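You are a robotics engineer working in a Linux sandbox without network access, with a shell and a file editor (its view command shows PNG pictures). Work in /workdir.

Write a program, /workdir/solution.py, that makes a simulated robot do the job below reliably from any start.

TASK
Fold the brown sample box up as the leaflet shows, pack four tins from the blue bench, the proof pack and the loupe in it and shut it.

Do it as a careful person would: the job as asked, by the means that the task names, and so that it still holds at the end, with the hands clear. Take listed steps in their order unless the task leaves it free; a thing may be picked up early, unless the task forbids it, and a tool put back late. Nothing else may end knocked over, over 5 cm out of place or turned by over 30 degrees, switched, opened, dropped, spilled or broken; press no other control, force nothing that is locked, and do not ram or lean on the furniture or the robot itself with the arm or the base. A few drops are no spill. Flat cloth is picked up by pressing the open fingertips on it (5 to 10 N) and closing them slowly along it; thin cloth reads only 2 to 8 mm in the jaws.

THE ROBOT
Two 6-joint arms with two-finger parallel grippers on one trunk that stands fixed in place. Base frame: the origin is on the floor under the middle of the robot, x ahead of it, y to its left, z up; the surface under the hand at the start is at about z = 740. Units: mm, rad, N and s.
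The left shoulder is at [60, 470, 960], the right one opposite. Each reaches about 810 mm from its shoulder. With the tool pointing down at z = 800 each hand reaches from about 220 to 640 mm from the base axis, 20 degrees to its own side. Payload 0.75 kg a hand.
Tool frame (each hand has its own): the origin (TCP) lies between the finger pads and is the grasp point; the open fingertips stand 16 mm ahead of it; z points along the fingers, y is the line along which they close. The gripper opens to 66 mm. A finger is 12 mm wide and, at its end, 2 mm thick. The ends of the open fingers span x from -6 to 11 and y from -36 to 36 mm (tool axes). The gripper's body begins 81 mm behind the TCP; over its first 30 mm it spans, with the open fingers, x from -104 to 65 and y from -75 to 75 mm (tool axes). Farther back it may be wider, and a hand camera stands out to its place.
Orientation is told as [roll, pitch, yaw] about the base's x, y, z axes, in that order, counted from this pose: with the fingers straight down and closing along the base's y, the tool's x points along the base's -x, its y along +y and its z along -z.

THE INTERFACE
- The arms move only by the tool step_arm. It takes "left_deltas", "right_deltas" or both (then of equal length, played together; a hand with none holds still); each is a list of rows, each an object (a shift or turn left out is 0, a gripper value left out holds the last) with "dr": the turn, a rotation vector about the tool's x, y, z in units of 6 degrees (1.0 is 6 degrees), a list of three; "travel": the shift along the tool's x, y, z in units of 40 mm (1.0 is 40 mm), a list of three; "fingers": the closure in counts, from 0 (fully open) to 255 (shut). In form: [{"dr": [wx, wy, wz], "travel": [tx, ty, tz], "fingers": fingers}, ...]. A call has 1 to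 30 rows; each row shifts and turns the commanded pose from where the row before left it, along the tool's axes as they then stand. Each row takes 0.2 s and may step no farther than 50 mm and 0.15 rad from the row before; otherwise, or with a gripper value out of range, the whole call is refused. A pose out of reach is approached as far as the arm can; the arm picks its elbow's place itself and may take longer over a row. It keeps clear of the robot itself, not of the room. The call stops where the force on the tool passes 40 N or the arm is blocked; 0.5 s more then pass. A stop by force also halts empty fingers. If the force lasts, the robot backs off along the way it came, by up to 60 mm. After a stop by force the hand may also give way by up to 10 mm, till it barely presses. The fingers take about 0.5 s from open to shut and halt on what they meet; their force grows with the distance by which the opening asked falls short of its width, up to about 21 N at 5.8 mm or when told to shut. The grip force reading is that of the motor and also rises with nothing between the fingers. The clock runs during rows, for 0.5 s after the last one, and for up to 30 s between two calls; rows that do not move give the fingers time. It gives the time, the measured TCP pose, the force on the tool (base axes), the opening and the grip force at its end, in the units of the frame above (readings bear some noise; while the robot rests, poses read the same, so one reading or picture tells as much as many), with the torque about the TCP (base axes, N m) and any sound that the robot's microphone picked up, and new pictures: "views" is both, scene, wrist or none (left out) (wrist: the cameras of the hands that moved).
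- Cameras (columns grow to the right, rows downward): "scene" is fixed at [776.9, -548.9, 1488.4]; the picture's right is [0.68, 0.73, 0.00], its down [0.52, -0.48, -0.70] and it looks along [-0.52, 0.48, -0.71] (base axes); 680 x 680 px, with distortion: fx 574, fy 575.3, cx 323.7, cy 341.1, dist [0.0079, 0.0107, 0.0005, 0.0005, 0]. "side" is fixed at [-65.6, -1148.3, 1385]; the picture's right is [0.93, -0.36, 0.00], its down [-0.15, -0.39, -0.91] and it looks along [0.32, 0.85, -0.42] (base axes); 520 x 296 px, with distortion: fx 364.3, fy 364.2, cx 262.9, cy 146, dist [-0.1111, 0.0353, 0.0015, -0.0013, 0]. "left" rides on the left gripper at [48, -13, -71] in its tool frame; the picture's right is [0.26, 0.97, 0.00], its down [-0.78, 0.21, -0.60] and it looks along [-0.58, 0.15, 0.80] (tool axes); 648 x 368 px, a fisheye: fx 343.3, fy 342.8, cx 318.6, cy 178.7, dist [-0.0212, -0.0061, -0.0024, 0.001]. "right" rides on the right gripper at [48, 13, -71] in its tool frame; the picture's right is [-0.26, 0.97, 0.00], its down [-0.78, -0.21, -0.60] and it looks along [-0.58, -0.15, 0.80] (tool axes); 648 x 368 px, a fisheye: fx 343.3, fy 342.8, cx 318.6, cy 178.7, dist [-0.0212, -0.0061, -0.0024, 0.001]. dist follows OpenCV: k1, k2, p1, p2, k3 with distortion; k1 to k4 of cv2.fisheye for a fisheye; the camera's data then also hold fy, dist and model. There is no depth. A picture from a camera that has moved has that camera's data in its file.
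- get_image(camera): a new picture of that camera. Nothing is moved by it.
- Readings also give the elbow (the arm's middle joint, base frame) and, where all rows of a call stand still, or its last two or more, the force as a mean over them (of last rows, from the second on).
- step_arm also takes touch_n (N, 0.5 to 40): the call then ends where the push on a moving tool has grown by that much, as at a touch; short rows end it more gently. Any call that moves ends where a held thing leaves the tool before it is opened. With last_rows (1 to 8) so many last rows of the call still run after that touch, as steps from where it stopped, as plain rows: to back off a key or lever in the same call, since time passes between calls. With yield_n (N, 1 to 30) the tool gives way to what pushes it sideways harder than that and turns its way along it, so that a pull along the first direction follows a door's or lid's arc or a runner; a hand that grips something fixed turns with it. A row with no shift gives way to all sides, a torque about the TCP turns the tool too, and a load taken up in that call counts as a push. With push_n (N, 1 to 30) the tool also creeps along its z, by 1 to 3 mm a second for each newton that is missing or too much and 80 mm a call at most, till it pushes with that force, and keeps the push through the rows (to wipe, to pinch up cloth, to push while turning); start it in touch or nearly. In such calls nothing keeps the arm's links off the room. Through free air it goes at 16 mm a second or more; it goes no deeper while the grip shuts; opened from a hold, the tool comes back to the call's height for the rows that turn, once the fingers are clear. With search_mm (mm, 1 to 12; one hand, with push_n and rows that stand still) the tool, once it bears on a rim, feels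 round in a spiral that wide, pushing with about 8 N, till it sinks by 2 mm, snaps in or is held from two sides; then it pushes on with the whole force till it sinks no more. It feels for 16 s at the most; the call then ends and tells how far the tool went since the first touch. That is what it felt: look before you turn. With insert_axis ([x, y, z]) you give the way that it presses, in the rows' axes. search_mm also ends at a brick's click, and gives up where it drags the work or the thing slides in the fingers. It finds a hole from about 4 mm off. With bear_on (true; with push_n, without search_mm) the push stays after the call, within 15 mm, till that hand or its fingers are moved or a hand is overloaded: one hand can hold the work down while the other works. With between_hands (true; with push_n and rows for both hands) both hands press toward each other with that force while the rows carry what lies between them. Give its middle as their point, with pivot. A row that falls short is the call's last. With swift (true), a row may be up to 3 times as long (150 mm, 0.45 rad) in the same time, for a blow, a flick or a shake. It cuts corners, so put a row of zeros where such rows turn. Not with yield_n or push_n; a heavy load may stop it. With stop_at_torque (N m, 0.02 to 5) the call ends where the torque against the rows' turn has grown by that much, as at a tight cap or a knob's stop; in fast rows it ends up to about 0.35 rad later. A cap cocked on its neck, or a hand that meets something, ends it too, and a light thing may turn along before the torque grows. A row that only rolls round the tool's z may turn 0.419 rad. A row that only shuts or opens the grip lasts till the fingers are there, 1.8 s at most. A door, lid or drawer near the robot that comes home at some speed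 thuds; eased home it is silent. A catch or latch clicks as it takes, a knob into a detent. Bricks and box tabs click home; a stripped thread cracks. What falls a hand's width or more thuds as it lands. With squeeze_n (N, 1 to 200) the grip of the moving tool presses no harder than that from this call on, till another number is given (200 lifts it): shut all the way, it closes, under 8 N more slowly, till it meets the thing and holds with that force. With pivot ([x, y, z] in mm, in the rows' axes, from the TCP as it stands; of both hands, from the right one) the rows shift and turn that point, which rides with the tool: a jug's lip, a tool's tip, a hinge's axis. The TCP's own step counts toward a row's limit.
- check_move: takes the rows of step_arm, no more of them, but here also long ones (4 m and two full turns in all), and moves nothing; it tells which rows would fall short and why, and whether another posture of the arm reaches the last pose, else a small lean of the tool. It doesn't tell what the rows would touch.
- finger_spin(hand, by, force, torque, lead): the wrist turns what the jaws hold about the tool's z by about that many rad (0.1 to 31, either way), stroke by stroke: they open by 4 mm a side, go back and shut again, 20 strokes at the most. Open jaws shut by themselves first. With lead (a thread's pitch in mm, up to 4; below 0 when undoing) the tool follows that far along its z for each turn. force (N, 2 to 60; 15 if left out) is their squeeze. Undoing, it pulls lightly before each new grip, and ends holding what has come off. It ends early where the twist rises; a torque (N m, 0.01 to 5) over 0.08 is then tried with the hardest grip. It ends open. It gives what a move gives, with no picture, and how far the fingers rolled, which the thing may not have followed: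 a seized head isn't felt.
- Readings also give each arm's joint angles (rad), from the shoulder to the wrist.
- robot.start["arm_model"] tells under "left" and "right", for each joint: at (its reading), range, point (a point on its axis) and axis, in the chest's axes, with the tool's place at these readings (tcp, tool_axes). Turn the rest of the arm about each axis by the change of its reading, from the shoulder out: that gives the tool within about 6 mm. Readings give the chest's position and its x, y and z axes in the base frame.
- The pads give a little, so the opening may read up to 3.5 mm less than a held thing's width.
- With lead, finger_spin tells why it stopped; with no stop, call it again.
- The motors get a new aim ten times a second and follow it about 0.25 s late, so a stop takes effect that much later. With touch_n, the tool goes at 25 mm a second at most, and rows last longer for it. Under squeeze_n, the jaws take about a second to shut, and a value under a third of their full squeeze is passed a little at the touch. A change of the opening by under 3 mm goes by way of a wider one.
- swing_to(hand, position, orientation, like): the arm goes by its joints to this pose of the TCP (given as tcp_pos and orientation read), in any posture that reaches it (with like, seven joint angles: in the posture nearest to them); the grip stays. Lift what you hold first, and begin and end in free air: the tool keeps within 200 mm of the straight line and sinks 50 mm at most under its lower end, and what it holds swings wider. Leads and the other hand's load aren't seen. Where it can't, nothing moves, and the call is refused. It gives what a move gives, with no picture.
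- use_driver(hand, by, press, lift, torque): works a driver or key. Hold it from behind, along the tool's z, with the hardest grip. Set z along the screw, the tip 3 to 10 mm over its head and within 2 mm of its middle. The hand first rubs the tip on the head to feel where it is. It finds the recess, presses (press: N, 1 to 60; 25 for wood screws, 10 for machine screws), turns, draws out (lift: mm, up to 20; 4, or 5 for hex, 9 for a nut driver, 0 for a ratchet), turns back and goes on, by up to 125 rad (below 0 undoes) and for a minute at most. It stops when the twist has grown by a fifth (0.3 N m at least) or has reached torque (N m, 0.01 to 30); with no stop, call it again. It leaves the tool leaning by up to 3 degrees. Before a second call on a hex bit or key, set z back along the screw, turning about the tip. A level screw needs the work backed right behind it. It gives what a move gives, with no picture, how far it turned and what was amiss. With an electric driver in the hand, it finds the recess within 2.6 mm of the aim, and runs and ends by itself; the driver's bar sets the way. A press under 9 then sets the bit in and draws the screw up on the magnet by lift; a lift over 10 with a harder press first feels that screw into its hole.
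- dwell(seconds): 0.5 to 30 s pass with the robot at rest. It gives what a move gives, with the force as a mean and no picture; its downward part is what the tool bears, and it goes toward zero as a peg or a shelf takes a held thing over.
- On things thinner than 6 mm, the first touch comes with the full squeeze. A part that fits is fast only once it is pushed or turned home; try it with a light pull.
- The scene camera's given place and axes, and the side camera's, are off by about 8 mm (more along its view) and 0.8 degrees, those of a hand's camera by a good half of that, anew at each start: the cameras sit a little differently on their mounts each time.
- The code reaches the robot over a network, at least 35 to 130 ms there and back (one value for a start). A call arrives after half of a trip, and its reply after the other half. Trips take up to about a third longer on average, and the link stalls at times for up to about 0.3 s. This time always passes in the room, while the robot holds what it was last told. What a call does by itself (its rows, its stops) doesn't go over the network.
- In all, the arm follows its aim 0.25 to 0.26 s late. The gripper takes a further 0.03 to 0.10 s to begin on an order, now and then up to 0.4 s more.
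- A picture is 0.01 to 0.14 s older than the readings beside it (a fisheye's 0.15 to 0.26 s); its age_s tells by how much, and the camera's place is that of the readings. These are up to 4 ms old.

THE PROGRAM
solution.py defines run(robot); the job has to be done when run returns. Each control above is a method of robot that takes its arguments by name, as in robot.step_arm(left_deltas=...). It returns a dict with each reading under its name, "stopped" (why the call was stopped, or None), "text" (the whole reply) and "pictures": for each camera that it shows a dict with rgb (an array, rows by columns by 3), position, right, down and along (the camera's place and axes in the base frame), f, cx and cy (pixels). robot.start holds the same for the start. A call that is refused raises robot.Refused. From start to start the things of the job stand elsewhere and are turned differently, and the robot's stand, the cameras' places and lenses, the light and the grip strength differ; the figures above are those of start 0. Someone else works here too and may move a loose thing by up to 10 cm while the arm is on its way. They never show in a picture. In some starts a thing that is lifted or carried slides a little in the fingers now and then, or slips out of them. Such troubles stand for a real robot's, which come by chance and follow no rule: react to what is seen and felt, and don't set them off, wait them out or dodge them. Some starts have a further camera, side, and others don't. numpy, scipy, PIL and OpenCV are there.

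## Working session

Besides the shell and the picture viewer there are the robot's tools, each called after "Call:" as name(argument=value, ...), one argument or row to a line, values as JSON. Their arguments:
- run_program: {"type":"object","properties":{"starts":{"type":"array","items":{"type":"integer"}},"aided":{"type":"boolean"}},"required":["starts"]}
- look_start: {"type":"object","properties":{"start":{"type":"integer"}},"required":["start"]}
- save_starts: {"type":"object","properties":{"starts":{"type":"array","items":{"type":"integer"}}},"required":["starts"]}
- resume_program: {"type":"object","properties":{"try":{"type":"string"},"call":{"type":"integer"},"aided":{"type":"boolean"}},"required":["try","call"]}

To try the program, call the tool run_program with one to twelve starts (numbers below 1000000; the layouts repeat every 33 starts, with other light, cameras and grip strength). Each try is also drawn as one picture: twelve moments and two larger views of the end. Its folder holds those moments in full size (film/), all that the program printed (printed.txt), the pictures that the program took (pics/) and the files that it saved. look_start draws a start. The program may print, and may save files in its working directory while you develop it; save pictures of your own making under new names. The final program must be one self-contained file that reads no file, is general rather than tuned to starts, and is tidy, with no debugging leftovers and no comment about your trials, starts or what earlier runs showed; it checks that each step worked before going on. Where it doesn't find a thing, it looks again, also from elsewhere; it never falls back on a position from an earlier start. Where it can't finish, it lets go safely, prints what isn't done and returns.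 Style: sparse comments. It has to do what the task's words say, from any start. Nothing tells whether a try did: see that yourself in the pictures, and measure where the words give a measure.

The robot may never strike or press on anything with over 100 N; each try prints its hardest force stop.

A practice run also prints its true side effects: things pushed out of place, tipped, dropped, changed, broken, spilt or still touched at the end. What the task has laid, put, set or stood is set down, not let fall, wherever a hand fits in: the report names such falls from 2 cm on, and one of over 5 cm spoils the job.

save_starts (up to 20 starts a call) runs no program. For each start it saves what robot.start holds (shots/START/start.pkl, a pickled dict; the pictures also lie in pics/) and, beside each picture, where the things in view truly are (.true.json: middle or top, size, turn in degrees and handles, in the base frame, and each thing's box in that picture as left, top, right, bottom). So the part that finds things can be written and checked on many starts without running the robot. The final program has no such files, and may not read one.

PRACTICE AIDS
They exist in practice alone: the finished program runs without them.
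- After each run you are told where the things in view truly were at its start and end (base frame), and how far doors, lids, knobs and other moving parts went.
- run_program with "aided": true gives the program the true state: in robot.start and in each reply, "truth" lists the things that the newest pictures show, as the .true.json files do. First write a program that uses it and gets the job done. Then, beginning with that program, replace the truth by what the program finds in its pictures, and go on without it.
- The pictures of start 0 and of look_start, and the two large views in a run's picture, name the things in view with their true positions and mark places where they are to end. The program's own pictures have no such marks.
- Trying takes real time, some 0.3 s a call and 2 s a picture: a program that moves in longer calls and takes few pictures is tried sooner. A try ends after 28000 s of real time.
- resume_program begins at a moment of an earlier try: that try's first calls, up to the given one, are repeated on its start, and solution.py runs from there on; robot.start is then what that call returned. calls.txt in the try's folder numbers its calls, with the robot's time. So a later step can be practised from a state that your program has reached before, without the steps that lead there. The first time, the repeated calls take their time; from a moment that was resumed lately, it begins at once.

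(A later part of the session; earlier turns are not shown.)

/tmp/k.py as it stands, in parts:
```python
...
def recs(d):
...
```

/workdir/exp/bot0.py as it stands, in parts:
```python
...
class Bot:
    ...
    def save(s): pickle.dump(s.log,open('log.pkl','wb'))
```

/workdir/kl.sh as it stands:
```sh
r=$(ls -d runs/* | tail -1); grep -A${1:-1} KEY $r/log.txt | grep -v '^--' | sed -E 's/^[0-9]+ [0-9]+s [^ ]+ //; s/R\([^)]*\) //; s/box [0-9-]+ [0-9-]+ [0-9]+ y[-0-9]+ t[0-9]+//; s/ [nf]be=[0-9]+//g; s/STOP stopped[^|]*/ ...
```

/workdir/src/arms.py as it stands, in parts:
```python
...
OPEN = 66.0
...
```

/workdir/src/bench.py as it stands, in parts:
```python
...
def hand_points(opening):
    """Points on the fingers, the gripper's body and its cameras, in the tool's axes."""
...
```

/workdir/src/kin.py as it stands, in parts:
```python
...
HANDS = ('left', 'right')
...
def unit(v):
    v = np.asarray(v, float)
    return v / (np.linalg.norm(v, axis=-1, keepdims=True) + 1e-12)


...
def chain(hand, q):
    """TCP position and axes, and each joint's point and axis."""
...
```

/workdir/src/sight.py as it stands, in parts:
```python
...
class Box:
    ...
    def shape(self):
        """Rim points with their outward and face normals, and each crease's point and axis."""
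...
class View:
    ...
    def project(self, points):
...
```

```bash
cd /workdir && cat src/arms.py exp/rec.py src/dev.py sl.sh; ls; ls tries 2>/dev/null | tail -50
```

```text
# The soft joints: N m per rad, rad per N m of the arm's weight, and rad by which friction holds them back.
STIFFNESS = np.array([43.0, 230, 230, 78, 45, 10])
SAG = np.array([0, 2.0, 2.5, 6, 10, 0]) / 1000
LAG = np.array([2.4, 3.4, 6.2, 3.7, 2.7, 2.5]) / 1000
LAG_BY_LOAD = np.array([0, 1.35, 0, 0, 0, 0]) / 1000
TIP = np.array([2.5, 0.0, 16.0])
OPEN = 66.0


class Trouble(Exception):
    pass


def require(condition, complaint):
    if not condition:
        raise Trouble(complaint)


def pointing(ahead, tilt=0.0, out=Y, lean=0.0):
    """Fingers down, the camera facing 'ahead' and the fingers tilted that way, the hand leaning over to 'out'."""
    ahead = unit(ahead)
    return (rot(np.cross(Z, unit(out)) * np.radians(lean)) @ rot(np.cross(ahead, Z) * np.radians(tilt))
            @ np.c_[-ahead, np.cross(Z, ahead), -Z])


def axes_of(fingers, jaws):
    fingers = unit(fingers)
    jaws = unit(jaws - fingers * (jaws @ fingers))
    return np.c_[np.cross(jaws, fingers), jaws, fingers]


def blend(a, b, t):
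    return a[0] + (b[0] - a[0]) * t, a[1] @ rot(rotvec(a[1].T @ b[1]) * t)


def strides(a, b, step, turn):
    return max(np.linalg.norm(b[0] - a[0]) / step, np.linalg.norm(rotvec(a[1].T @ b[1])) / turn)


def line(a, b, step=25.0, turn=0.11):
    count = int(strides(a, b, step, turn)) + 1
    return [blend(a, b, (i + 1) / count) for i in range(count)]


def reachable(hand, pose):
    q = inverse(hand, *pose)
    return q is not None and (q > Q_LOW + [0, 0, 0.26, 0.6, 2.1, 0.1]).all() and (q < Q_HIGH - 0.1).all()


class Arm:
    """One arm: 'aim' is what its motors were told, 'goal' the true pose that is meant, 'want' the push to exert."""

    def __init__(self, name, reply):
        self.name = name
        self.joints = Unknown([0.02, 0.008, 0.008, 0.025, 0.03, 0.03])
        self.read(reply)
        self.asked = self.opening
        self.halted()
        self.rest()

    def halted(self):
        q = inverse(self.name, *self.seen, near=self.q)
        q = self.q if q is None else q
        self.aim = chain(self.name, q - SAG * gravity(self.name, q))[:2]
        self.push, self.stale = np.zeros(3), True

    def read(self, reply):
        self.seen = (np.array(reply[self.name + '_tcp_pos']),
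                     Rot.from_euler('xyz', reply[self.name + '_orientation']).as_matrix() @ DOWN)
        self.q = np.delete(reply[self.name + '_joint angles'], 2)
        self.opening = reply[self.name + '_opening']

    def rest(self):
        self.goal, self.q_goal = self.pose, self.q + self.joints.value
        self.lead, self.trim, self.push, self.want = np.zeros(6), np.zeros(3), np.zeros(3), np.zeros(3)

    @property
    def pose(self):
        p, R = chain(self.name, self.q + self.joints.value + FLEX * gravity(self.name, self.q))[:2]
        return p + self.seen[0] - chain(self.name, self.q)[0], R

    def angles(self, pose, near=None):
        q = inverse(self.name, pose[0] + self.trim, pose[1], near)
        require(q is not None and (q > Q_LOW).all() and (q < Q_HIGH).all(), f'the {self.name} arm cannot reach there')
        return q

    def row(self, pose, opening=None):
        """The row that brings the soft joints to this pose, in spite of sag and friction."""
        change = self.want - self.push
        self.push = self.push + change * min(1, 3 / (np.linalg.norm(change) + 1e-9))
        q = self.angles(pose, self.q_goal)
        load = gravity(self.name, q)
        self.lead = np.clip(self.lead + (q - self.q_goal) / 0.002, -1, 1)
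        points, axes = chain(self.name, q)[2:]
        torque = np.cross(axes, pose[0] + pose[1] @ TIP - points) @ self.push / 1000
        told = (q - self.joints.value - (SAG + FLEX) * load + torque / STIFFNESS
                + self.lead * (LAG + LAG_BY_LOAD * np.abs(load)))
        aim = chain(self.name, np.clip(told, Q_LOW, Q_HIGH))[:2]
        p, R = blend(self.aim, aim, 1 / max(1, strides(self.aim, aim, 49, 0.148)))
        row = {'travel': (self.aim[1].T @ (p - self.aim[0]) / 40).tolist(),
               'dr': (rotvec(self.aim[1].T @ R) / np.radians(6)).tolist()}
        if opening is not None and abs(opening - self.asked) > 3.2:
            self.asked = opening
            row['fingers'] = float(np.clip(255 * (1 - opening / OPEN), 0, 255))
        self.aim, self.goal, self.q_goal, self.stale = (p, R), pose, q, False
        return row


class Rig:
    def __init__(self, robot):
        self.robot = robot
        self.arms = {hand: Arm(hand, robot.start) for hand in HANDS}
        self.reply, self.clicks, self.adrift = robot.start, 0, False

    def take(self, reply):
        self.reply = reply
        self.clicks += str(reply.get('heard')).count('click')
        for arm in self.arms.values():
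            arm.read(reply)

    def wait(self, seconds):
        if seconds:
            self.take(self.robot.dwell(seconds=seconds))

    def send(self, paths, openings, **call):
        before = [dict(vars(arm)) for arm in self.arms.values()]
        try:
            for hand, arm in self.arms.items():
                if hand in paths:
                    call[hand + '_deltas'] = [arm.row(*each) for each in zip(paths[hand], openings)]
                elif arm.stale or not np.allclose(arm.push, arm.want):
                    call[hand + '_deltas'] = [arm.row(arm.goal) for _ in openings]
            self.take(self.robot.step_arm(**call))
        except (Trouble, self.robot.Refused) as refusal:
            for arm, state in zip(self.arms.values(), before):
                vars(arm).update(state)
            raise Trouble(str(refusal))
        stop = self.reply['stopped'] or ' '.join(key for key in self.reply if 'out of reach' in key)
        if stop:
            self.adrift = True
            for arm in self.arms.values():
                arm.halted()
        return stop

    def follow(self, paths, opening=None, hold=0, carrying=False, **options):
        """Play one pose a row for each hand named."""
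        count = max(len(path) for path in paths.values()) + hold
        paths = {hand: path + [path[-1] if path else self.arms[hand].goal] * count for hand, path in paths.items()}
        openings = opening + opening[-1:] * hold if isinstance(opening, list) else [opening] * count
        first = 0
        while first < count:
            last = min(count, first + 30)
            stop = self.send({hand: path[first:last] for hand, path in paths.items()}, openings[first:last],
                             **(options if last == count else {}))
            require(not stop or 'left the tool' in stop and not carrying, stop)
            played = re.search(r'row (\d+)', stop)
            first = first + int(played[1]) if played else last
            # Half-shut jaws do not keep still after a stop, so what they are closing on cannot wait.
            if self.adrift and not isinstance(opening, list):
                self.anchor()
                first = min(first, count - 1)

    def move(self, hand, *poses, step=25.0, **options):
        path = [self.arms[hand].goal]
        for pose in poses:
            path += line(path[-1], pose, step)
        self.follow({hand: path[1:]}, **options)

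    def together(self, *pairs, step=6.0, **options):
        paths = {hand: [self.arms[hand].goal] for hand in HANDS}
        for pair in pairs:
            legs = [(paths[hand][-1], pose) for hand, pose in zip(HANDS, pair)]
            count = max(len(line(*leg, step)) for leg in legs)
            for hand, leg in zip(HANDS, legs):
                paths[hand] += [blend(*leg, (i + 1) / count) for i in range(count)]
        self.follow({hand: path[1:] for hand, path in paths.items()}, **options)

    def fly(self, poses, **options):
        """Go through free air, all joints turning evenly."""
        paths = {}
        for hand, pose in poses.items():
            arm = self.arms[hand]
            arm.trim = np.zeros(3)
            ends = arm.q_goal, arm.angles(pose)
            rough = [chain(hand, q)[:2] for q in np.linspace(*ends, 9)]
            count = int(8 * max(strides(a, b, 32, 0.135) for a, b in zip(rough, rough[1:]))) + 2
            paths[hand] = [chain(hand, q)[:2] for q in np.linspace(*ends, count)[1:]]
        self.follow(paths, **options)

    def anchor(self):
        """Tell the robot outright to stay where it is, since a stop leaves its aim unknown."""
        self.adrift = False
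        for hand, arm in self.arms.items():
            arm.halted()
            p, R = arm.aim
            with contextlib.suppress(self.robot.Refused):
                self.take(self.robot.swing_to(hand=hand, position=p.tolist(),
                                              orientation=Rot.from_matrix(R @ DOWN).as_euler('xyz').tolist()))

    def settle(self, hand):
        arm = self.arms[hand]
        for _ in range(3):
            miss = arm.goal[0] - arm.pose[0]
            if np.linalg.norm(miss) < 1.2:
                return
            arm.trim = np.clip(arm.trim + 0.8 * miss, -8, 8)
            self.move(hand, hold=1)

    def press(self, **forces):
        for hand, force in forces.items():
            self.arms[hand].want = np.zeros(3) + force
        change = max(np.linalg.norm(arm.want - arm.push) for arm in self.arms.values())
        if change > 0.01:
            self.follow({hand: [] for hand in forces}, hold=1 + int(change / 3))
# offline: views of each locate of a dev run
import pickle,zlib,io,sys,glob,json
from PIL import Image
exec(''.join(open(f'src/{f}.py').read() for f in('kin','arms','sight','things','bench','job')))
class U(pickle.Unpickler):
    def persistent_load(s,n): return globals()[n]
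def und(b): return U(io.BytesIO(zlib.decompress(b))).load()
def recs(d):
    S=pickle.load(open(d+'/states.pkl','rb'));st=und(S[max(S)][1])[2];files={}
    for f in sorted(glob.glob(d+'/pics/*.json')):
        if 'true' not in f: n,c=f.split('/')[-1][:-5].split('_');files.setdefault(int(n),{})[c]=(f[:-4]+'png',json.load(open(f))['position'])
    last=-1
    for call,a,k,box,pics,reply in pickle.load(open(d+'/rec.pkl','rb')):
        hs=[h for h in (a[0] if a else HANDS) if h in pics]
        n=[n for n in sorted(files) if n>last and n>=call and 'scene' in files[n] and all(h in files[n] and np.allclose(files[n][h][1],pics[h]['position'],atol=.06) for h in hs)]
        if not n: continue
        last=n[0]
        for arm in st['arms'].values(): arm.read(reply)
        yield call,a,und(box),[View(st['cameras'][c],dict(pics[c],rgb=np.array(Image.open(files[last][c][0]).convert('RGB'))),st['arms'].get(c)) for c in hs+['scene']],reply
def show(v,box):
    im=np.array([[0,0,200],[90,90,90],[0,200,0]],np.uint8)[v.kind+1]//2+v.rgb//2
    for p in v.project(box.shape()[0]).round().astype(int): cv2.circle(im,tuple(map(int,p)),0,(255,0,0))
    u,w=v.project(box.point([0,40,0])).astype(int);return np.array(Image.fromarray(im).crop((u-170,w-140,u+170,w+140)))


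import pickle,base64,zlib,traceback,sys,time
np.set_printoptions(suppress=True,linewidth=200)
DIG=[0];LOG=[];CALL=[0];SPY=[None]
def log(*a): LOG.append(' '.join(map(str,a)))
def f1(v): return '('+','.join('%.1f'%x for x in v)+')'
def f0(v): return '('+','.join('%.0f'%x for x in v)+')'
TN={'back wall':'back','lid':'lid','lid flap':'flap','inner wall':'inner','front wall':'front','wall top':'top','left lid wing':'nw','right lid wing':'fw','left side':'ns','right side':'fs','left back ear':'nbe','right back ear':'fbe','left front ear':'nfe','right front ear':'ffe'}
def short(n): return n if ' ' not in n else ''.join(w[0] for w in n.split())
def truthline(reply):
    T=reply.get('truth') or []
    o=' '.join(sorted({'%s=%.*f'%(TN.get(t['name'][17:],t['name']),DIG[0],t['now']) for t in T if abs(t.get('now',0))>1.9}))
    b=['box %d %d %d y%d t%d'%(*t['centre'],t['yaw'],t['tilt']) for t in T if t['name']=='brown sample box'][:1]
    return ' '.join(b+[o])
def run(robot):
    mock=type(robot).__name__=='Mock'
    g=Folder(robot);states={};first=0
    if STATE:
        class U(pickle.Unpickler):
            def persistent_load(s,n): return globals()[n]
        first,CALL[0],d=U(__import__('io').BytesIO(zlib.decompress(base64.b64decode(STATE)))).load();vars(g).update(d);g.rig.arms=g.arms;g.fixtures=Room(g.bench,None,[])
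        for a in g.arms.values(): a.read(robot.start)
        if AT:
            J=pickle.loads(base64.b64decode(AT));CALL[0]=J[0]
            for a,j in zip(g.arms.values(),J[3]):
                _,a.aim,a.lead,a.push,a.trim,a.q_goal=j[:6];a.want=a.push;p,R=chain(a.name,a.q_goal)[:2];a.goal=p-a.trim,R;a.asked=a.opening;a.stale=False
    take=g.rig.take
    def take2(reply):
        take(reply);CALL[0]+=1
        JREC.append((CALL[0],reply['time_s'],bool(reply['stopped']),[(a.q,a.aim,a.lead,a.push,a.trim,a.q_goal,a.seen,reply[h+'_ft_force']) for h,a in g.arms.items()]))
        fr=[f for f in traceback.extract_stack() if hasattr(Folder,f.name) and f.name not in('insist','__init__')]
        s='%d %.0fs %s'%(CALL[0],reply['time_s'],'>'.join('%s:%d'%(f.name,f.lineno-getattr(Folder,f.name).__code__.co_firstlineno) for f in fr[-2:]))
        for h,a in g.arms.items():
            key=(tuple(a.goal[0].round(1)),a.asked,tuple(a.want))
            if g.box and getattr(a,'last',None)!=key:
                c,B=g.box.frame;t=lambda P:B.T@(P[0]+P[1]@TIP-c)
                s+=' %s%s e%s F%s w%.1f'%(h[0].upper(),f0(t(a.goal)),f1(t(a.pose)-t(a.goal)),f0(reply[h+'_ft_force']),a.opening)
            elif np.linalg.norm(reply[h+'_ft_force'])>30: s+=' %s!F%s'%(h[0].upper(),f0(reply[h+'_ft_force']))
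            a.last=key
        if reply.get('heard'): s+=' HEARD '+str(reply['heard'])
        if reply['stopped']: s+=' STOP '+reply['stopped'][:70]
        for k in reply:
            if 'out of reach' in k: s+=' SHORT '+k+str(reply[k])[:200]
        if SPY[0] and reply.get('pictures'): s+=' | '+truthline(reply)
        log(s)
    g.rig.take=take2
    send=g.rig.send
    g.rig.send=lambda p,o,**k:send(p,o,**({'views':SPY[0]} if SPY[0] and not mock else {})|k)
    loc=g.locate
    def locate(*a,**k):
        V=loc(*a,**k)
        log('  LOC',f1(g.box.place.value*[1,1,57.3]),' '.join(sorted('%s=%.0f'%(short(n),g.box[n]) for n in NAMES if abs(g.box[n])>1.9)),'mis %.3f'%misfit(g.box,V),[len(v.misses) for v in V])
        log('  TRU',truthline(g.rig.reply))
        REC.append((CALL[0],a,k,dump(g.box),{n:({q:w for q,w in p.items() if q!='rgb'}) for n,p in g.rig.reply['pictures'].items()},{q:w for q,w in g.rig.reply.items() if q not in('pictures','text')}))
        return V
    def dump(o):
        class P(pickle.Pickler):
            def persistent_id(s,x): return x.__name__ if isinstance(x,type) and x.__name__ in('Box','Unknown','Arm','Camera','Bench','Thing','Room') else None
        b=__import__('io').BytesIO();P(b,2).dump(o);return zlib.compress(b.getvalue())
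    REC=[];JREC=[]
    if mock: robot.attach(g,globals())
    else: g.locate=locate
    steps=list(g.steps())
    try:
        for i,st in list(enumerate(steps))[first:LAST]:
            states[i]=mock or (CALL[0],dump((i,CALL[0],{k:v for k,v in vars(g).items() if k not in('rig','fixtures') and not callable(v)})))
            log('STEP',i,st[0],'call',CALL[0]);SPY[0]='scene' if i in SPIED else None
            def step():
                try: st[1]()
                except Trouble as e: log('  TROUBLE',e);raise
            ok=g.insist(st[0],step,st[2])
            if i<2 or st[2] is None:
                log('  THINGS',' '.join(t.kind[0]+f0(t.xy)+'%.2f'%t.score for t in g.things),'PACKED',' '.join(t.kind[0]+f0(t.xy)+'%.2f'%t.score for t in g.packed))
            if i==0 and ok: log('  CAL',*[f1(np.degrees(a.joints.value)) for a in g.arms.values()],'edge',g.bench.edge,'box',f1(g.box.place.value*[1,1,57.3]),truthline(g.rig.reply))
            if not ok: print('FAILED',i,st[0]);break
        else: print('END OK %.0f s'%g.rig.reply['time_s'])
    except Exception as e:
        print('EXC',repr(e)[:200]);log(traceback.format_exc())
        if mock: raise
    if not mock:
        open('log.txt','w').write('\n'.join(LOG)+'\n');pickle.dump(states,open('states.pkl','wb'));pickle.dump(REC,open('rec.pkl','wb'));pickle.dump(JREC,open('jrec.pkl','wb'))
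# short log: sl.sh RUNGLOB [grep -v regex]
grep -vE "${2:-^$}" runs/$1*/log.txt | grep -E "\(|STEP|TROUBLE|TRU" | sed -E 's/[fn]be=[0-9]* //g; s/>jaws:7//; s/ [0-9]+s / /; s/\| box [0-9]+ -?[0-9]+ [0-9]+ y-?[0-9]+ t[0-9]+/|/; s/stopped in //; s/\(the readings.*//' | cut -c1-170
all.sh
dry.sh
ed.py
ends.py
exp
final_v1.py
final_v2.py
final_v3.py
kl.sh
lg.sh
mk.py
mk.sh
mock.py
mont.py
old
pics
runs
shots
sl.sh
solution.py
src
st.py
start0
util.py
v.py
view
```

```bash
cd /workdir && ls runs | tr '\n' ' ' | tail -c 1500; echo; for d in runs/079_* runs/08[0-6]_*; do [ -f $d/log.txt ] && echo "$d: $(grep -E 'raise_side:3[45] ' $d/log.txt | sed -E 's/^[0-9]+ [0-9]+s //; s/w66.*//' | tr '\n' ' ')"; done | cut -c1-330; sh sl.sh 086_start3321 | grep -A40 "STEP 3" | head -60
```

```text
 061_start117 061_start118 061_start120 061_start122 062_start118 062_start119 062_start121 062_start124 062_start125 062_start126 062_start127 062_start128 062_start129 062_start130 063_start119 064_start119 065_start104 065_start107 065_start111 065_start112 065_start121 065_start125 065_start126 065_start127 065_start129 065_start130 065_start131 065_start132 066_start104 066_start107 066_start111 066_start112 066_start121 066_start125 066_start126 066_start127 066_start132 067_start127 068_start127 069_start126 070_start107 071_start107 072_start107 073_start115 073_start123 073_start133 073_start134 073_start135 073_start136 073_start138 073_start139 073_start152 073_start160 074_start115 075_start133 076_start115 077_start200 077_start203 077_start206 077_start209 077_start212 077_start215 077_start218 077_start221 077_start224 077_start228 078_start1000 078_start1003 078_start1006 078_start1009 078_start1012 078_start1018 078_start1021 078_start991 078_start994 078_start997 079_start297 079_start300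 079_start303 079_start306 079_start309 079_start312 079_start315 079_start318 079_start321 079_start324 080_start312 081_start312 082_start312 083_start2002 083_start2003 083_start2004 083_start2005 083_start2006 083_start2007 083_start2008 083_start2009 083_start2010 083_start2011 083_start2012 084_start324 085_start3300 085_start3303 085_start3306 085_start3309 085_start3312 085_start3315 085_start3318 085_start3321 085_start3324 085_start3327 085_start3330 086_start3321 
runs/079_start297: raise_side:34 R(-75,-26,42) e(4.1,-0.0,0.4) F(-12,-10,1)  raise_side:35 R(-58,-31,44) e(-0.2,3.4,-0.6) F(-12,-9,2)  raise_side:34 R(75,-26,42) e(-4.2,2.4,0.3) F(21,14,-7)  raise_side:35 R(58,-31,44) e(-5.3,3.8,0.2) F(19,13,-6)  
runs/079_start300: raise_side:34 R(-75,-26,42) e(5.7,-2.2,2.3) F(-10,-6,-1)  raise_side:35 R(-58,-31,44) e(0.2,0.4,1.0) F(-10,-6,3)  raise_side:34 R(75,-26,42) e(-2.9,0.7,3.1) F(20,11,-6)  raise_side:35 R(58,-31,44) e(-5.5,2.8,2.4) F(18,11,-5)  
runs/079_start303: raise_side:34 R(-75,-26,42) e(8.2,-0.9,3.5) F(-12,-9,0)  raise_side:35 R(-58,-31,44) e(4.2,2.8,1.7) F(-11,-7,2)  raise_side:34 R(75,-26,42) e(-2.4,-1.1,-0.3) F(21,14,-7)  raise_side:35 R(58,-31,44) e(-4.2,0.5,-1.2) F(19,14,-6)  
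runs/079_start306: raise_side:34 R(-75,-26,42) e(7.3,-0.5,2.1) F(-11,-9,-1) w65.9 raise_side:35 R(-58,-31,44) e(1.0,2.2,0.8) F(-11,-8,3) w65.9 raise_side:34 R(75,-26,42) e(-5.0,3.7,2.8) F(21,14,-6) w65.9 raise_side:35 R(58,-31,44) e(-5.9,4.5,3.0) F(19,12,-6) w65.9 
runs/079_start309: raise_side:34 R(-75,-26,42) e(7.2,-0.9,4.4) F(-10,-8,-0)  raise_side:35 R(-58,-31,44) e(3.6,1.3,2.5) F(-11,-7,3)  raise_side:34 R(75,-26,42) e(-5.9,2.2,-2.1) F(19,14,-9)  raise_side:35 R(58,-31,44) e(-4.8,3.5,0.5) F(19,13,-6)  
runs/079_start312: raise_side:34 R(-75,-26,42) e(5.3,-2.5,1.9) F(-11,-6,-2) w65.9 raise_side:35 R(-58,-31,44) e(0.7,0.8,0.4) F(-12,-6,2) w65.9 raise_side:34 R(75,-26,42) e(-7.7,3.3,1.1) F(19,10,-8) w65.9 raise_side:35 R(58,-31,44) e(-8.4,4.4,0.6) F(18,10,-7) w65.9 
runs/079_start315: raise_side:34 R(-75,-26,42) e(8.7,-1.0,4.7) F(-11,-8,0)  raise_side:35 R(-58,-31,44) e(3.6,1.8,2.4) F(-10,-5,6)  raise_side:34 R(75,-26,42) e(-5.3,2.8,2.1) F(18,12,-7)  raise_side:35 R(58,-31,44) e(-5.7,3.4,2.7) F(16,12,-7)  
runs/079_start318: raise_side:34 R(-75,-26,42) e(7.5,-0.2,5.6) F(-10,-8,1) w65.9 raise_side:35 R(-58,-31,44) e(1.9,2.9,3.7) F(-11,-6,4) w65.9 raise_side:34 R(75,-26,42) e(-3.6,1.7,3.2) F(18,10,-5) w65.9 raise_side:35 R(58,-31,44) e(-6.9,4.6,1.1) F(16,12,-7) w65.9 
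runs/079_start321: raise_side:34 R(-75,-26,42) e(6.2,-2.0,3.2) F(-11,-7,-1)  raise_side:35 R(-58,-31,44) e(1.7,0.6,1.8) F(-11,-6,1)  raise_side:34 R(75,-26,42) e(-5.3,3.0,0.9) F(20,13,-6)  raise_side:35 R(58,-31,44) e(-6.5,4.3,1.3) F(18,12,-7)  
runs/079_start324: raise_side:34 R(-75,-26,42) e(7.5,-1.1,2.3) F(-12,-9,2) w65.9 raise_side:35 R(-58,-31,44) e(1.7,1.6,0.2) F(-12,-7,3) w65.9 raise_side:34 R(75,-26,42) e(-4.6,1.7,-1.8) F(22,13,-8) w65.9 raise_side:35 R(58,-31,44) e(-3.1,0.2,-2.7) F(20,12,-8) w65.9 
runs/080_start312: 
runs/081_start312: 
runs/082_start312: 
runs/084_start324: 
runs/086_start3321: raise_side:34 R(-75,-26,42) e(6.9,0.6,4.5) F(-11,-7,1) w65.9 raise_side:35 R(-58,-31,44) e(4.8,3.1,3.3) F(-11,-5,4) w65.9 raise_side:34 R(75,-26,42) e(-22.6,14.1,0.4) F(14,13,-6) w65.9 | box 372 -6 741 y1 t0 fs=21 nbe=-13 ns=87 raise_side:35 R(58,-31,44) e(-20.4,9.8,-1.9) F(13,12,-6) w65.9 | box 372 -6 741 y1
STEP 3 raise the far side call 121
122 stand_by:1>let_go:2 L(-2,52,7) e(1.3,-2.0,-0.7) F(-4,2,3) w65.6 | nbe=-13 ns=87
123 stand_by:1>let_go:6 L(-2,52,87) e(-1.9,-1.2,0.0) F(5,-4,-7) w65.6 | nbe=-13 ns=87
124 haul:3>stand_by:2 L(-70,300,219) e(0.8,-0.1,-1.0) F(8,-4,-1) w65.6 | nbe=-13 nfe=-13
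125 grab_side:2>grab:5 R(-98,-35,80) e(0.0,0.0,-1.7) F(-6,-9,1) w38.1 | nbe=-13 nfe=-13 ns=87
126 grab_side:2>grab:6 R(-98,-35,20) e(-0.4,1.1,-1.5) F(2,2,4) w38.1 | nbe=-13 nfe=-13 ns=87
129 grab:8>clamp:1 R(-98,-35,20) e(0.6,0.1,0.8) F(7,10,-1) w1.9 | nbe=-13 nfe=-13 ns=89
130 raise_side:6>haul:7 R(-157,-35,20) e(3.1,-1.1,1.3) F(6,10,-0) w1.9 | nbe=-13 nfe=-13 ns=89
131 look:1>let_go:4 R(-98,-35,20) e(2.2,-0.6,1.6) F(4,7,-5) w37.8 | nbe=-13 nfe=-13 ns=87
132 look:1>let_go:6 R(-98,-35,84) e(2.1,-1.1,1.4) F(-0,1,-7) w37.8 | nbe=-13 nfe=-13 ns=87
133 locate:2>look:2 R(-8,-280,219) e(0.6,0.8,0.5) F(8,5,-2) w65.9 | nfe=-13
  LOC (370.5,-12.5,-0.4) nbe=-11 nfe=-16 ns=86 mis 0.045 [139, 153, 123]
  TRU box 373 -8 742 y0 t0 nfe=-13
134 grab_side:2>grab:5 R(-98,-35,80) e(0.4,0.5,-1.5) F(2,1,4) w37.8 | nbe=-13 nfe=-13 ns=87
135 grab_side:2>grab:6 R(-98,-35,20) e(-2.3,-0.7,-2.8) F(-1,-3,4) w37.8 | nbe=-13 nfe=-13 ns=87
139 grab:8>clamp:1 R(-98,-35,20) e(1.0,-0.4,1.5) F(1,1,1) w1.9 | nbe=-13 nfe=-13 ns=89
140 bend_side:3>pin:5 L(114,50,82) e(-1.5,-0.2,-1.9) F(-14,10,1) w9.3 | nbe=-13 nfe=-13 ns=90
141 bend_side:3>pin:7 L(114,50,13) e(-4.0,0.2,-2.6) F(-10,7,4) w9.3 | nbe=-13 nfe=-13 ns=90
145 bend_side:3>pin:9 L(114,50,5) e(-0.6,0.2,-0.4) F(-12,11,6) w9.3 | nbe=-13 nfe=-13 ns=90
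146 bend_side:3>pin:10 L(114,50,5) e(-0.2,-0.3,-1.3) F(-11,10,25) w8.3 | nbe=-13 nfe=-13 ns=90
147 bend_side:4>tip_box:4 R(-14,-35,162) e(-1.6,-1.9,-3.1) F(-16,-13,1) w1.9 | back=16 fs=48 fw=7 nfe=-13 ns=92
149 bend_side:7>tip_box:4 R(-72,-35,100) e(1.2,-1.5,-0.6) F(8,7,-5) w1.9 | back=7 fs=25 nbe=-13 nfe=-13 ns=90
150 bend_side:8>let_go:2 L(114,50,5) e(-0.0,-0.5,-1.2) F(-0,1,6) w8.6 | back=7 fs=25 nbe=-13 nfe=-13 ns=90
151 bend_side:8>let_go:6 L(114,50,85) e(-0.5,-0.4,-0.2) F(3,-2,-6) w9.3 | back=5 fs=24 nbe=-13 nfe=-13 ns=91
152 bend_side:9>tip_box:4 R(-98,-35,20) e(0.8,0.4,0.2) F(2,1,6) w1.9 | fs=24 nbe=-13 nfe=-13 ns=93
153 look:1>let_go:4 R(-98,-35,20) e(-0.1,0.2,-1.2) F(2,2,2) w37.8 | fs=24 nbe=-13 nfe=-13 ns=87
154 look:1>let_go:6 R(-98,-35,85) e(1.6,0.9,0.6) F(1,1,-6) w37.8 | fs=24 nbe=-13 nfe=-13 ns=87
155 locate:2>look:2 L(-13,302,219) e(1.4,0.0,-1.0) F(10,-4,1) w65.6 R(-8,-277,219) e(1.7,1.0,-0.6) F(1,2,-6) w65.9 | nfe=-13
  LOC (369.8,-11.2,-0.3) fs=40 nbe=-11 nfe=-17 ns=85 mis 0.049 [134, 143, 119]
  TRU box 372 -6 741 y1 t0 nfe=-13
156 raise_side:27>pin:5 L(-0,51,84) e(-0.7,0.4,-1.4) F(-5,5,4) w65.6 | fs=24 nbe=-13 ns=87
157 raise_side:27>pin:7 L(-0,51,15) e(-1.3,0.8,-1.2) F(-5,5,5) w65.6 | fs=24 nbe=-13 ns=87
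160 raise_side:27>pin:9 L(-0,51,7) e(0.5,0.5,0.4) F(-6,4,5) w65.6 | fs=24 nbe=-13 ns=87
161 raise_side:27>pin:10 L(-0,51,7) e(4.5,0.8,-0.8) F(-2,2,25) w65.6 | fs=24 nbe=-13 ns=87
162 raise_side:29 R(106,-26,87) e(1.2,1.9,-2.8) F(-15,-12,1) w65.9 | fs=24 nbe=-13 ns=87
163 raise_side:31 R(106,-26,27) e(0.4,1.2,-1.3) F(4,2,4) w65.9 | fs=22 nbe=-13 ns=87
166 raise_side:33 R(97,-26,27) e(-12.1,6.6,-1.2) F(16,14,-7) w65.9 | fs=21 nbe=-13 ns=87
167 raise_side:34 R(75,-26,42) e(-22.6,14.1,0.4) F(14,13,-6) w65.9 | fs=21 nbe=-13 ns=87
168 raise_side:35 R(58,-31,44) e(-20.4,9.8,-1.9) F(13,12,-6) w65.9 | fs=21 nbe=-13 ns=87
169 raise_side:36 R(36,-31,31) e(-16.6,4.7,-5.4) F(12,11,-6) w65.9 | fs=21 nbe=-13 ns=87
170 raise_side:37 R(36,-31,31) e(-26.5,7.2,-7.7) F(4,5,-3) w65.9 | fs=21 nbe=-13 ns=87
```

```bash
cd /workdir && for d in runs/079_* runs/077_* runs/086_*; do [ -f $d/log.txt ] && echo "${d#runs/}: $(grep -E 'raise_side:3[37] ' $d/log.txt | sed -E 's/^[0-9]+ [0-9]+s raise_side://; s/ F\(.*//; s/R\([^)]*\)//' | tr '\n' ' ')"; done | cut -c1-250; cat runs/085_start3318/printed.txt; grep -n "left the tool" runs/085_start3318/calls.txt | cut -c1-250; sed -n 300,325p src/job.py; cat src/things.py | head -40; grep -n OVER_WALL src/*.py
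```

```text
079_start297: 33  e(-0.2,-0.0,-0.8) 37  e(0.1,1.8,-0.8) 33  e(-0.6,2.5,3.5) 37  e(-0.4,1.9,3.7) 
079_start300: 33  e(-1.1,-1.1,-1.1) 37  e(-1.5,-1.6,-1.9) 33  e(0.7,1.0,3.6) 37  e(-1.4,2.2,5.2) 
079_start303: 33  e(0.9,-0.3,-0.3) 37  e(1.5,-0.1,0.3) 33  e(0.2,-1.2,1.7) 37  e(1.3,-1.6,3.3) 
079_start306: 33  e(-0.9,-0.4,-1.1) 37  e(-0.3,0.2,-1.9) 33  e(-0.6,3.6,5.1) 37  e(-3.2,2.5,5.1) 
079_start309: 33  e(-0.3,-0.1,0.1) 37  e(0.6,-1.6,-1.4) 33  e(-2.3,2.6,0.9) 37  e(-0.2,1.8,4.4) 
079_start312: 33  e(-1.2,-1.9,-1.0) 37  e(0.1,-0.4,-1.3) 33  e(-2.4,3.8,2.8) 37  e(-2.4,1.6,5.2) 
079_start315: 33  e(-1.5,-1.1,-0.8) 37  e(0.7,0.8,-0.3) 33  e(-1.3,3.0,3.6) 37  e(-1.8,2.9,5.8) 
079_start318: 33  e(-1.2,-0.3,0.8) 37  e(0.8,1.3,0.8) 33  e(-0.4,2.1,5.1) 37  e(-1.4,1.6,4.5) 
079_start321: 33  e(-0.8,-1.2,-0.9) 37  e(0.8,-1.3,-0.5) 33  e(-1.4,3.4,4.0) 37  e(-1.4,2.4,5.2) 
079_start324: 33  e(-0.8,-0.3,-2.2) 37  e(-0.4,0.2,-1.6) 33  e(-3.0,1.8,1.8) 37  e(-0.3,-0.3,2.6) 
077_start200: 33  e(-0.4,-0.9,-0.8) 37  e(-0.1,-0.7,-0.8) 33  e(0.4,4.0,3.6) 37  e(-0.9,2.9,4.3) 
077_start203: 33  e(-1.8,1.4,-1.7) 37  e(0.0,0.2,-0.6) 33  e(-1.3,4.3,5.2) 37  e(-3.2,3.5,6.2) 
077_start206: 33  e(-1.2,-0.4,-2.5) 37  e(-0.6,0.5,-1.6) 33  e(-2.6,3.7,3.1) 37  e(-1.8,2.6,4.5) 
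077_start209: 33  e(2.6,-1.5,-1.2) 37  e(-0.2,1.5,-0.8) 33  e(0.8,0.7,4.0) 37  e(0.6,-0.5,4.6) 
077_start212: 33  e(0.8,-3.7,-2.7) 37  e(-1.4,-1.7,-2.9) 33  e(-1.1,3.5,4.3) 37  e(-1.8,1.4,6.0) 
077_start215: 33  e(-0.7,-0.2,-1.3) 37  e(2.4,0.5,-0.7) 33  e(0.7,2.2,2.0) 37  e(-0.5,1.2,3.1) 
077_start218: 33  e(0.7,-1.0,-0.3) 37  e(1.0,0.0,-1.0) 33  e(2.7,1.0,4.4) 37  e(-0.3,2.5,4.3) 
077_start221: 33  e(0.3,-1.1,-0.6) 37  e(1.1,-0.0,-1.2) 33  e(0.8,2.0,2.2) 37  e(-0.2,0.6,4.7) 
077_start224: 33  e(-0.7,-1.1,-2.2) 37  e(0.0,0.9,-0.2) 33  e(-0.4,2.6,4.1) 37  e(-1.6,1.7,4.9) 
077_start228: 33  e(-1.4,-0.3,-1.6) 37  e(-0.8,0.3,-1.4) 33  e(-0.8,1.6,4.7) 37  e(-1.8,1.4,4.6) 
086_start3321: 33  e(-1.3,0.5,-0.7) 37  e(0.8,1.7,0.3) 33  e(-12.1,6.6,-1.2) 37  e(-26.5,7.2,-7.7) 
Attempt 1 to pack thing 4 of 6 failed: stopped in row 19 (left hand): the held thing left the tool; the commanded pose is now the measured one
The box is folded, packed and shut.
        hand = self.hand_for(thing)
        arm, width = self.arms[hand], WIDTH[thing.kind]

        def set_down(pose):
            self.rig.move(hand, lifted(pose, 12), step=12, carrying=True)
            self.rig.settle(hand)
            self.rig.move(hand, pose, step=5, hold=1, carrying=True)
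            require(arm.opening > width - 8, f'the {thing.kind} slipped out')
            require(arm.pose[0][2] < pose[0][2] + 13, f'the {thing.kind} came down on something')
            self.rig.move(hand, opening=width + 7, hold=3)
            self.rig.move(hand, lifted(pose, 24), lifted(pose, 55), step=12)
            self.rig.move(hand, self.aloft(hand, pose))

        poses = [holding(xy, lift, R) for xy, lift in [(thing.xy, route[0][1])] + route[1:]]
        try:
            self.rig.move(hand, poses[0], step=12, carrying=True)
            self.rig.move(hand, *poses[1:], lifted(end, poses[-1][0][2] - end[0][2]), carrying=True)
            set_down(end)
        except Trouble:
            self.rig.wait(0.5)
            if arm.asked == 0 and arm.opening > width - 8:
                arm.rest()
                nearest = np.argmin([np.linalg.norm((pose[0] - arm.goal[0])[:2]) for pose in poses])
                self.rig.move(hand, lifted(arm.goal, poses[nearest][0][2] - arm.goal[0][2]), *poses[nearest::-1])
                set_down(holding(thing.xy, 0, R))
            raise


# The things to pack.
THING_HEIGHT = 19.0
WIDTH = {'tin': 43.0, 'loupe': 40.0, 'proof pack': 40.0}
RADIUS = {'tin': 21.5, 'loupe': 20.0, 'proof pack': 34.0}
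WANTED = {'tin': 4, 'loupe': 1, 'proof pack': 1}


class Thing:
    def __init__(self, kind, xy, yaw=0.0, score=1.0):
        self.kind, self.xy, self.yaw, self.score = kind, np.array(xy, float), yaw, score

    def covers(self, plane, margin=0.0):
        along, across = np.moveaxis(np.abs((plane[..., :2] - self.xy) @ rot(Z * self.yaw)[:2, :2]), -1, 0)
        if self.kind == 'proof pack':
            return (along < 27.5 + margin) & (across < 20 + margin)
        return np.hypot(along, across) < RADIUS[self.kind] + margin


def coverage(view, plane):
    """Where a view shows each spot of a level plane, and how well."""
    pixels, distance = view.project(plane), np.linalg.norm(plane - view.eye, axis=-1)
    seen = cv2.erode(sample(view.unhidden(), pixels), np.ones((5, 5))) > 0.99
    return pixels, seen * ((view.eye[2] - BENCH) / distance) ** 4 * (300 / distance) ** 2


def overlay(views, plane):
    """The views laid on a level plane: mean colour and edge directions (angle doubled)."""
    colour, edges, total = 0, 0, 1e-9
    for view in views:
        pixels, weight = coverage(view, plane)
        rgb = sample(cv2.GaussianBlur(view.rgb * view.gains, (0, 0), 140 / (view.eye[2] - BENCH)), pixels)
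        weight = weight * (1.02 - cv2.blur(np.float32(sample(view.rgb, pixels).min(-1) > 235), (25, 25))) ** 2
        log = np.log(cv2.GaussianBlur(rgb, (0, 0), 0.6) + 25)
        slope = (cv2.Sobel(log, -1, 1, 0) + 1j * cv2.Sobel(log, -1, 0, 1)) / 8
        edges = edges + weight * np.sum(slope ** 2, -1) / (np.sum(np.abs(slope) ** 2, -1) + 0.035 ** 2)
        colour, total = colour + weight[..., None] * rgb, total + weight
    return colour / total[..., None], edges / total

src/bench.py:9:OVER_WALL = 64
src/bench.py:10:LIFTS = (15, 30, OVER_WALL, 90, 115, 150, 190)
src/bench.py:108:        wrists = NODES + Z * (GRIP_HEIGHT + OVER_WALL) - R @ (GRIP + Z * PALM)
src/job.py:360:            way = line(holding(over, OVER_WALL, R), lifted(pose, OVER_WALL))
src/job.py:384:            route = reachable(hand, holding(NODES[ends].mean(0)[:2], OVER_WALL, R)) and room.route(
src/job.py:385:                hand, thing, R, ends, OVER_WALL * self.inside(NODES))
```

```bash
cd /workdir; ls runs/085_start3318; tail -3 runs/085_start3318/calls.txt | cut -c1-300; grep -l "left the tool" runs/07[7-9]*/printed.txt runs/08*/printed.txt | while read f; do echo $f; grep "left the tool" $f | cut -c1-110; done; cat src/bench.py | sed -n 1,135p
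```

```text
calls.txt
film
film.png
pics
printed.txt
solution.py
548 1174.2 s step_arm
549 1177.8 s dwell
550 1184.2 s step_arm
runs/077_start212/printed.txt
Could not make room round the blank: stopped in row 2 (left hand): the held thing left the tool; the commanded
runs/077_start221/printed.txt
Could not pack thing 1 of 6: stopped in row 10 (right hand): the held thing left the tool; the commanded pose 
runs/078_start1006/printed.txt
Attempt 1 to make room round the blank failed: stopped in row 4 (left hand): the held thing left the tool; the
runs/085_start3318/printed.txt
Attempt 1 to pack thing 4 of 6 failed: stopped in row 19 (left hand): the held thing left the tool; the comman


# The map of the bench, and the heights at which things are carried over it.
CELL, LEVEL = 2.0, 5.0
MAP = grid(100, 860, -640, 680, CELL, BENCH)
NODES = MAP[::4, ::4]
STAND_EDGE, STAND_HEIGHT = 185.0, 98.0
GRIP, GRIP_HEIGHT = np.array([2.5, 0.0, 11.0]), 11.0
OVER_WALL = 64
LIFTS = (15, 30, OVER_WALL, 90, 115, 150, 190)


def cells(points):
    col, row = np.moveaxis(np.rint((points[..., :2] - MAP[0, 0, :2]) / CELL).astype(int), -1, 0)
    return np.clip(row, 0, MAP.shape[0] - 1), np.clip(col, 0, MAP.shape[1] - 1)


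def distance_to(mask):
    return np.minimum(cv2.distanceTransform(np.uint8(~mask), cv2.DIST_L2, 5), 250) * CELL


def card_height(box):
    points, height = box.shape()[0], np.zeros(MAP.shape[:2])
    for i in range(len(NAMES)):
        rim = points[RIM_PANEL == i]
        face = rim + (rim.mean(0) - rim) * np.linspace(0, 1, 70)[:, None, None]
        np.maximum.at(height, cells(face), face[..., 2] - BENCH + CARD / 2)
    return ndimage.grey_closing(height, 4)


def hand_points(opening):
    """Points on the fingers, the gripper's body and its cameras, in the tool's axes."""
    points = [(2.5 - 0.06 * up + x * (6 + 0.32 * up), s * (opening / 2 + y * min(2 + 0.445 * up, 25)), 16 - up)
              for up in (0, 6, 12, 20, 30, 40, 52, 70) for x in (-1, 0, 1) for y in (0, 1) for s in (-1, 1)]
    points += [(x, y, z) for x in (-30, 28) for y in np.linspace(-75, 75, 7) for z in (-69, -111)]
    points += [(x, y, z) for x, z in ((40, -71), (65, -71), (65, -94), (-55, -89), (-110, -89), (-110, -134))
               for y in (-35, 0, 35)]
    return np.array(points)


def holding(xy, lift, R):
    return np.r_[xy, BENCH + GRIP_HEIGHT + lift] - R @ GRIP, R


def bulk(R, opening, thing=None):
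    """Points of the hand and of the thing in it, from the middle of the thing's underside."""
    points = (hand_points(opening) - GRIP) @ R.T + Z * GRIP_HEIGHT
    if thing is None:
        return points
    ring = np.exp(2j * np.pi * np.arange(24) / 24) * RADIUS[thing.kind]
    length, jaws = unit(np.cross(Z, R[:, 1])), R[:, 1]
    rim = np.outer(np.clip(ring.real, -27.5, 27.5), length) + np.outer(np.clip(ring.imag, -21.5, 21.5), jaws)
    return np.r_[points, rim]


class Bench:
    """Where the bench top is, and how high things stand on it that are no part of the job."""

    def __init__(self, colour, edges):
        x, y = MAP[0, :, 0], MAP[:, 0, 1]
        across = ndimage.maximum_filter1d(-edges.real, 3, 0)
        lines = np.percentile(across[:, (x > 310) & (x < 680)], 30, 1) * (y < -200)
        end = np.flatnonzero(lines >= 0.7 * lines.max())[-1] - 1
        corner = np.convolve(across[end], np.repeat([1, -1], 15), 'same') / 30
        lines = np.percentile(ndimage.maximum_filter1d(edges.real, 3, 1)[end:], [40, 55, 70], 0).mean(0)
        self.edge = x[np.argmax((lines + corner * (lines > 0.3)) * (x > STAND_EDGE) * (x < 380))] - CELL
        self.inland = distance_to((MAP[..., 0] < self.edge) | (MAP[..., 1] < min(y[end], -200)))
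        self.plain = cv2.GaussianBlur(np.abs(edges), (0, 0), 1) < 0.35
        self.blue = colour[..., 2] > 1.25 * colour[..., 0] + 5
        self.height = np.zeros(self.plain.shape)

    def find_fixtures(self, box, things):
        ours = distance_to(card_height(box) > 0) < 10
        for thing in things:
            ours |= thing.covers(MAP, 22)
        patches = ndimage.label(self.plain & ~ours & (self.inland > 10))[0]
        shore = np.bincount(patches[ndimage.binary_dilation(ours, iterations=2)], minlength=patches.max() + 1)
        bare = (patches > 0) & (shore[patches] > 20)
        taken = ndimage.binary_opening(~(bare | ours | self.blue) & (self.inland > 10), iterations=4)
        taken |= np.maximum.accumulate(taken & (MAP[..., 0] > self.edge + 310), 1)
        taken = (distance_to(distance_to(taken) > 45) > 44) & ~ours
        self.height = np.where(taken, np.maximum(26, 1.75 * distance_to(~taken)), 0)
        self.height[MAP[..., 0] <= STAND_EDGE] = STAND_HEIGHT


class Room:
    """The free room at each height over the bench, between all that stands on it."""

    def __init__(self, bench, box, things):
        height = np.maximum(bench.height, card_height(box) if box else 0)
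        for thing in things:
            height = np.maximum(height, thing.covers(MAP) * (THING_HEIGHT + CARD))
        self.inland = bench.inland
        self.gaps = np.array([np.float16(distance_to(height > max(z, 4.5))) for z in np.arange(0, 300, LEVEL)])

    def around(self, points):
        level = np.clip((points[..., 2] - BENCH - 2) // LEVEL, 0, len(self.gaps) - 1).astype(int)
        return self.gaps[(level, *cells(points))].min(-1)

    def fits(self, points, gap, among):
        fits = np.zeros_like(among)
        fits[among] = self.around(NODES[among][:, None] + points) >= gap
        return fits

    def route(self, hand, thing, R, ends, least=0):
        """A low way, as (xy, lift), for a held thing to the nearest of the nodes marked in 'ends'."""
        points = bulk(R, WIDTH[thing.kind], thing)
        wrists = NODES + Z * (GRIP_HEIGHT + OVER_WALL) - R @ (GRIP + Z * PALM)
        usable = np.linalg.norm(wrists - shoulder(hand), axis=-1) < 600
        lift = np.full(usable.shape, LIFTS[-1])
        for height in LIFTS[:-1]:
            lift[self.fits(points + Z * height, 12, usable & (lift > height))] = height
        lift = np.maximum(lift, least)
        toll = 1 + (ndimage.maximum_filter(lift, 3) / 30) ** 3 + 400 * (self.inland[cells(NODES)] < 24) + 1e5 * ~usable
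        index, links = np.arange(toll.size).reshape(toll.shape), []
        for a, b, length in ((index[1:], index[:-1], 1), (index[:, 1:], index[:, :-1], 1),
                             (index[1:, 1:], index[:-1, :-1], 1.42), (index[1:, :-1], index[:-1, 1:], 1.42)):
            links.append((length * (toll.flat[a.ravel()] + toll.flat[b.ravel()]), a.ravel(), b.ravel()))
        cost, a, b = map(np.concatenate, zip(*links))
        nodes = NODES.reshape(-1, 3)[:, :2]
        start = (np.linalg.norm(nodes - thing.xy, axis=1) + 1e3 * ~usable.ravel()).argmin()
        total, before = dijkstra(sparse.csr_matrix((cost, (a, b)), (toll.size,) * 2), False, start, True)
        way = [np.where(ends.ravel(), total, np.inf).argmin()]
        if not ends.any() or total[way[0]] > 1e5:
            return None
        while way[0] != start:
            way.insert(0, before[way[0]])
        places = ndimage.uniform_filter1d(nodes[way], 3, 0, mode='nearest')
        lifts = ndimage.grey_closing(ndimage.maximum_filter1d(lift.flat[way], 5), 9)
        return [(thing.xy, lifts[0]), *zip(places[2:-1:2], lifts[2:-1:2]), (nodes[way[-1]], lifts[-1])]
```

```bash
cd /workdir && cat exp/rec.py - > /tmp/k.py <<'EOF'
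def armmask(v,reply,R1=50,R2=45):
    m=np.zeros(v.kind.shape,np.uint8)
    ball=np.array([unit(d) for d in itertools.product((-1,0,1),repeat=3)])
    for h in HANDS:
        q=np.delete(reply[h+'_joint angles'],2);p,R,pts,_=chain(h,q)
        joints=[pts[1],pts[2],pts[3],p-R[:,2]*110]
        hulls=[np.r_[a+ball*R1,b+ball*R1] for a,b in zip(joints,joints[1:])]+[p+hand_points(OPEN)@R.T]
        for hl in hulls: cv2.fillConvexPoly(m,cv2.convexHull(v.project(hl).astype(np.int32)),1)
    return m
ims=[]
for d in ['runs/086_start3321','runs/079_start300','runs/079_start309']:
  k=0
  for call,a,box,V,reply in recs(d):
    if len(a)>1 and a[1] and 'far side' in a[1]:
        v=V[-1];m=armmask(v,reply)
        im=np.array([[0,0,200],[90,90,90],[0,200,0]],np.uint8)[v.kind+1]//2+v.rgb//2
        cs,_=cv2.findContours(m,cv2.RETR_LIST,cv2.CHAIN_APPROX_NONE);cv2.drawContours(im,cs,-1,(255,255,0),1)
        for p in v.project(box.shape()[0]).round().astype(int): cv2.circle(im,tuple(map(int,p)),0,(255,0,0))
        ims.append(cv2.resize(im,(560,560)));k+=1
        if k==2:break
Image.fromarray(np.vstack([np.hstack(ims[0::2]),np.hstack(ims[1::2])])).save('view/c.png')
EOF
python3 /tmp/k.py
```

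```text
(no output)
```

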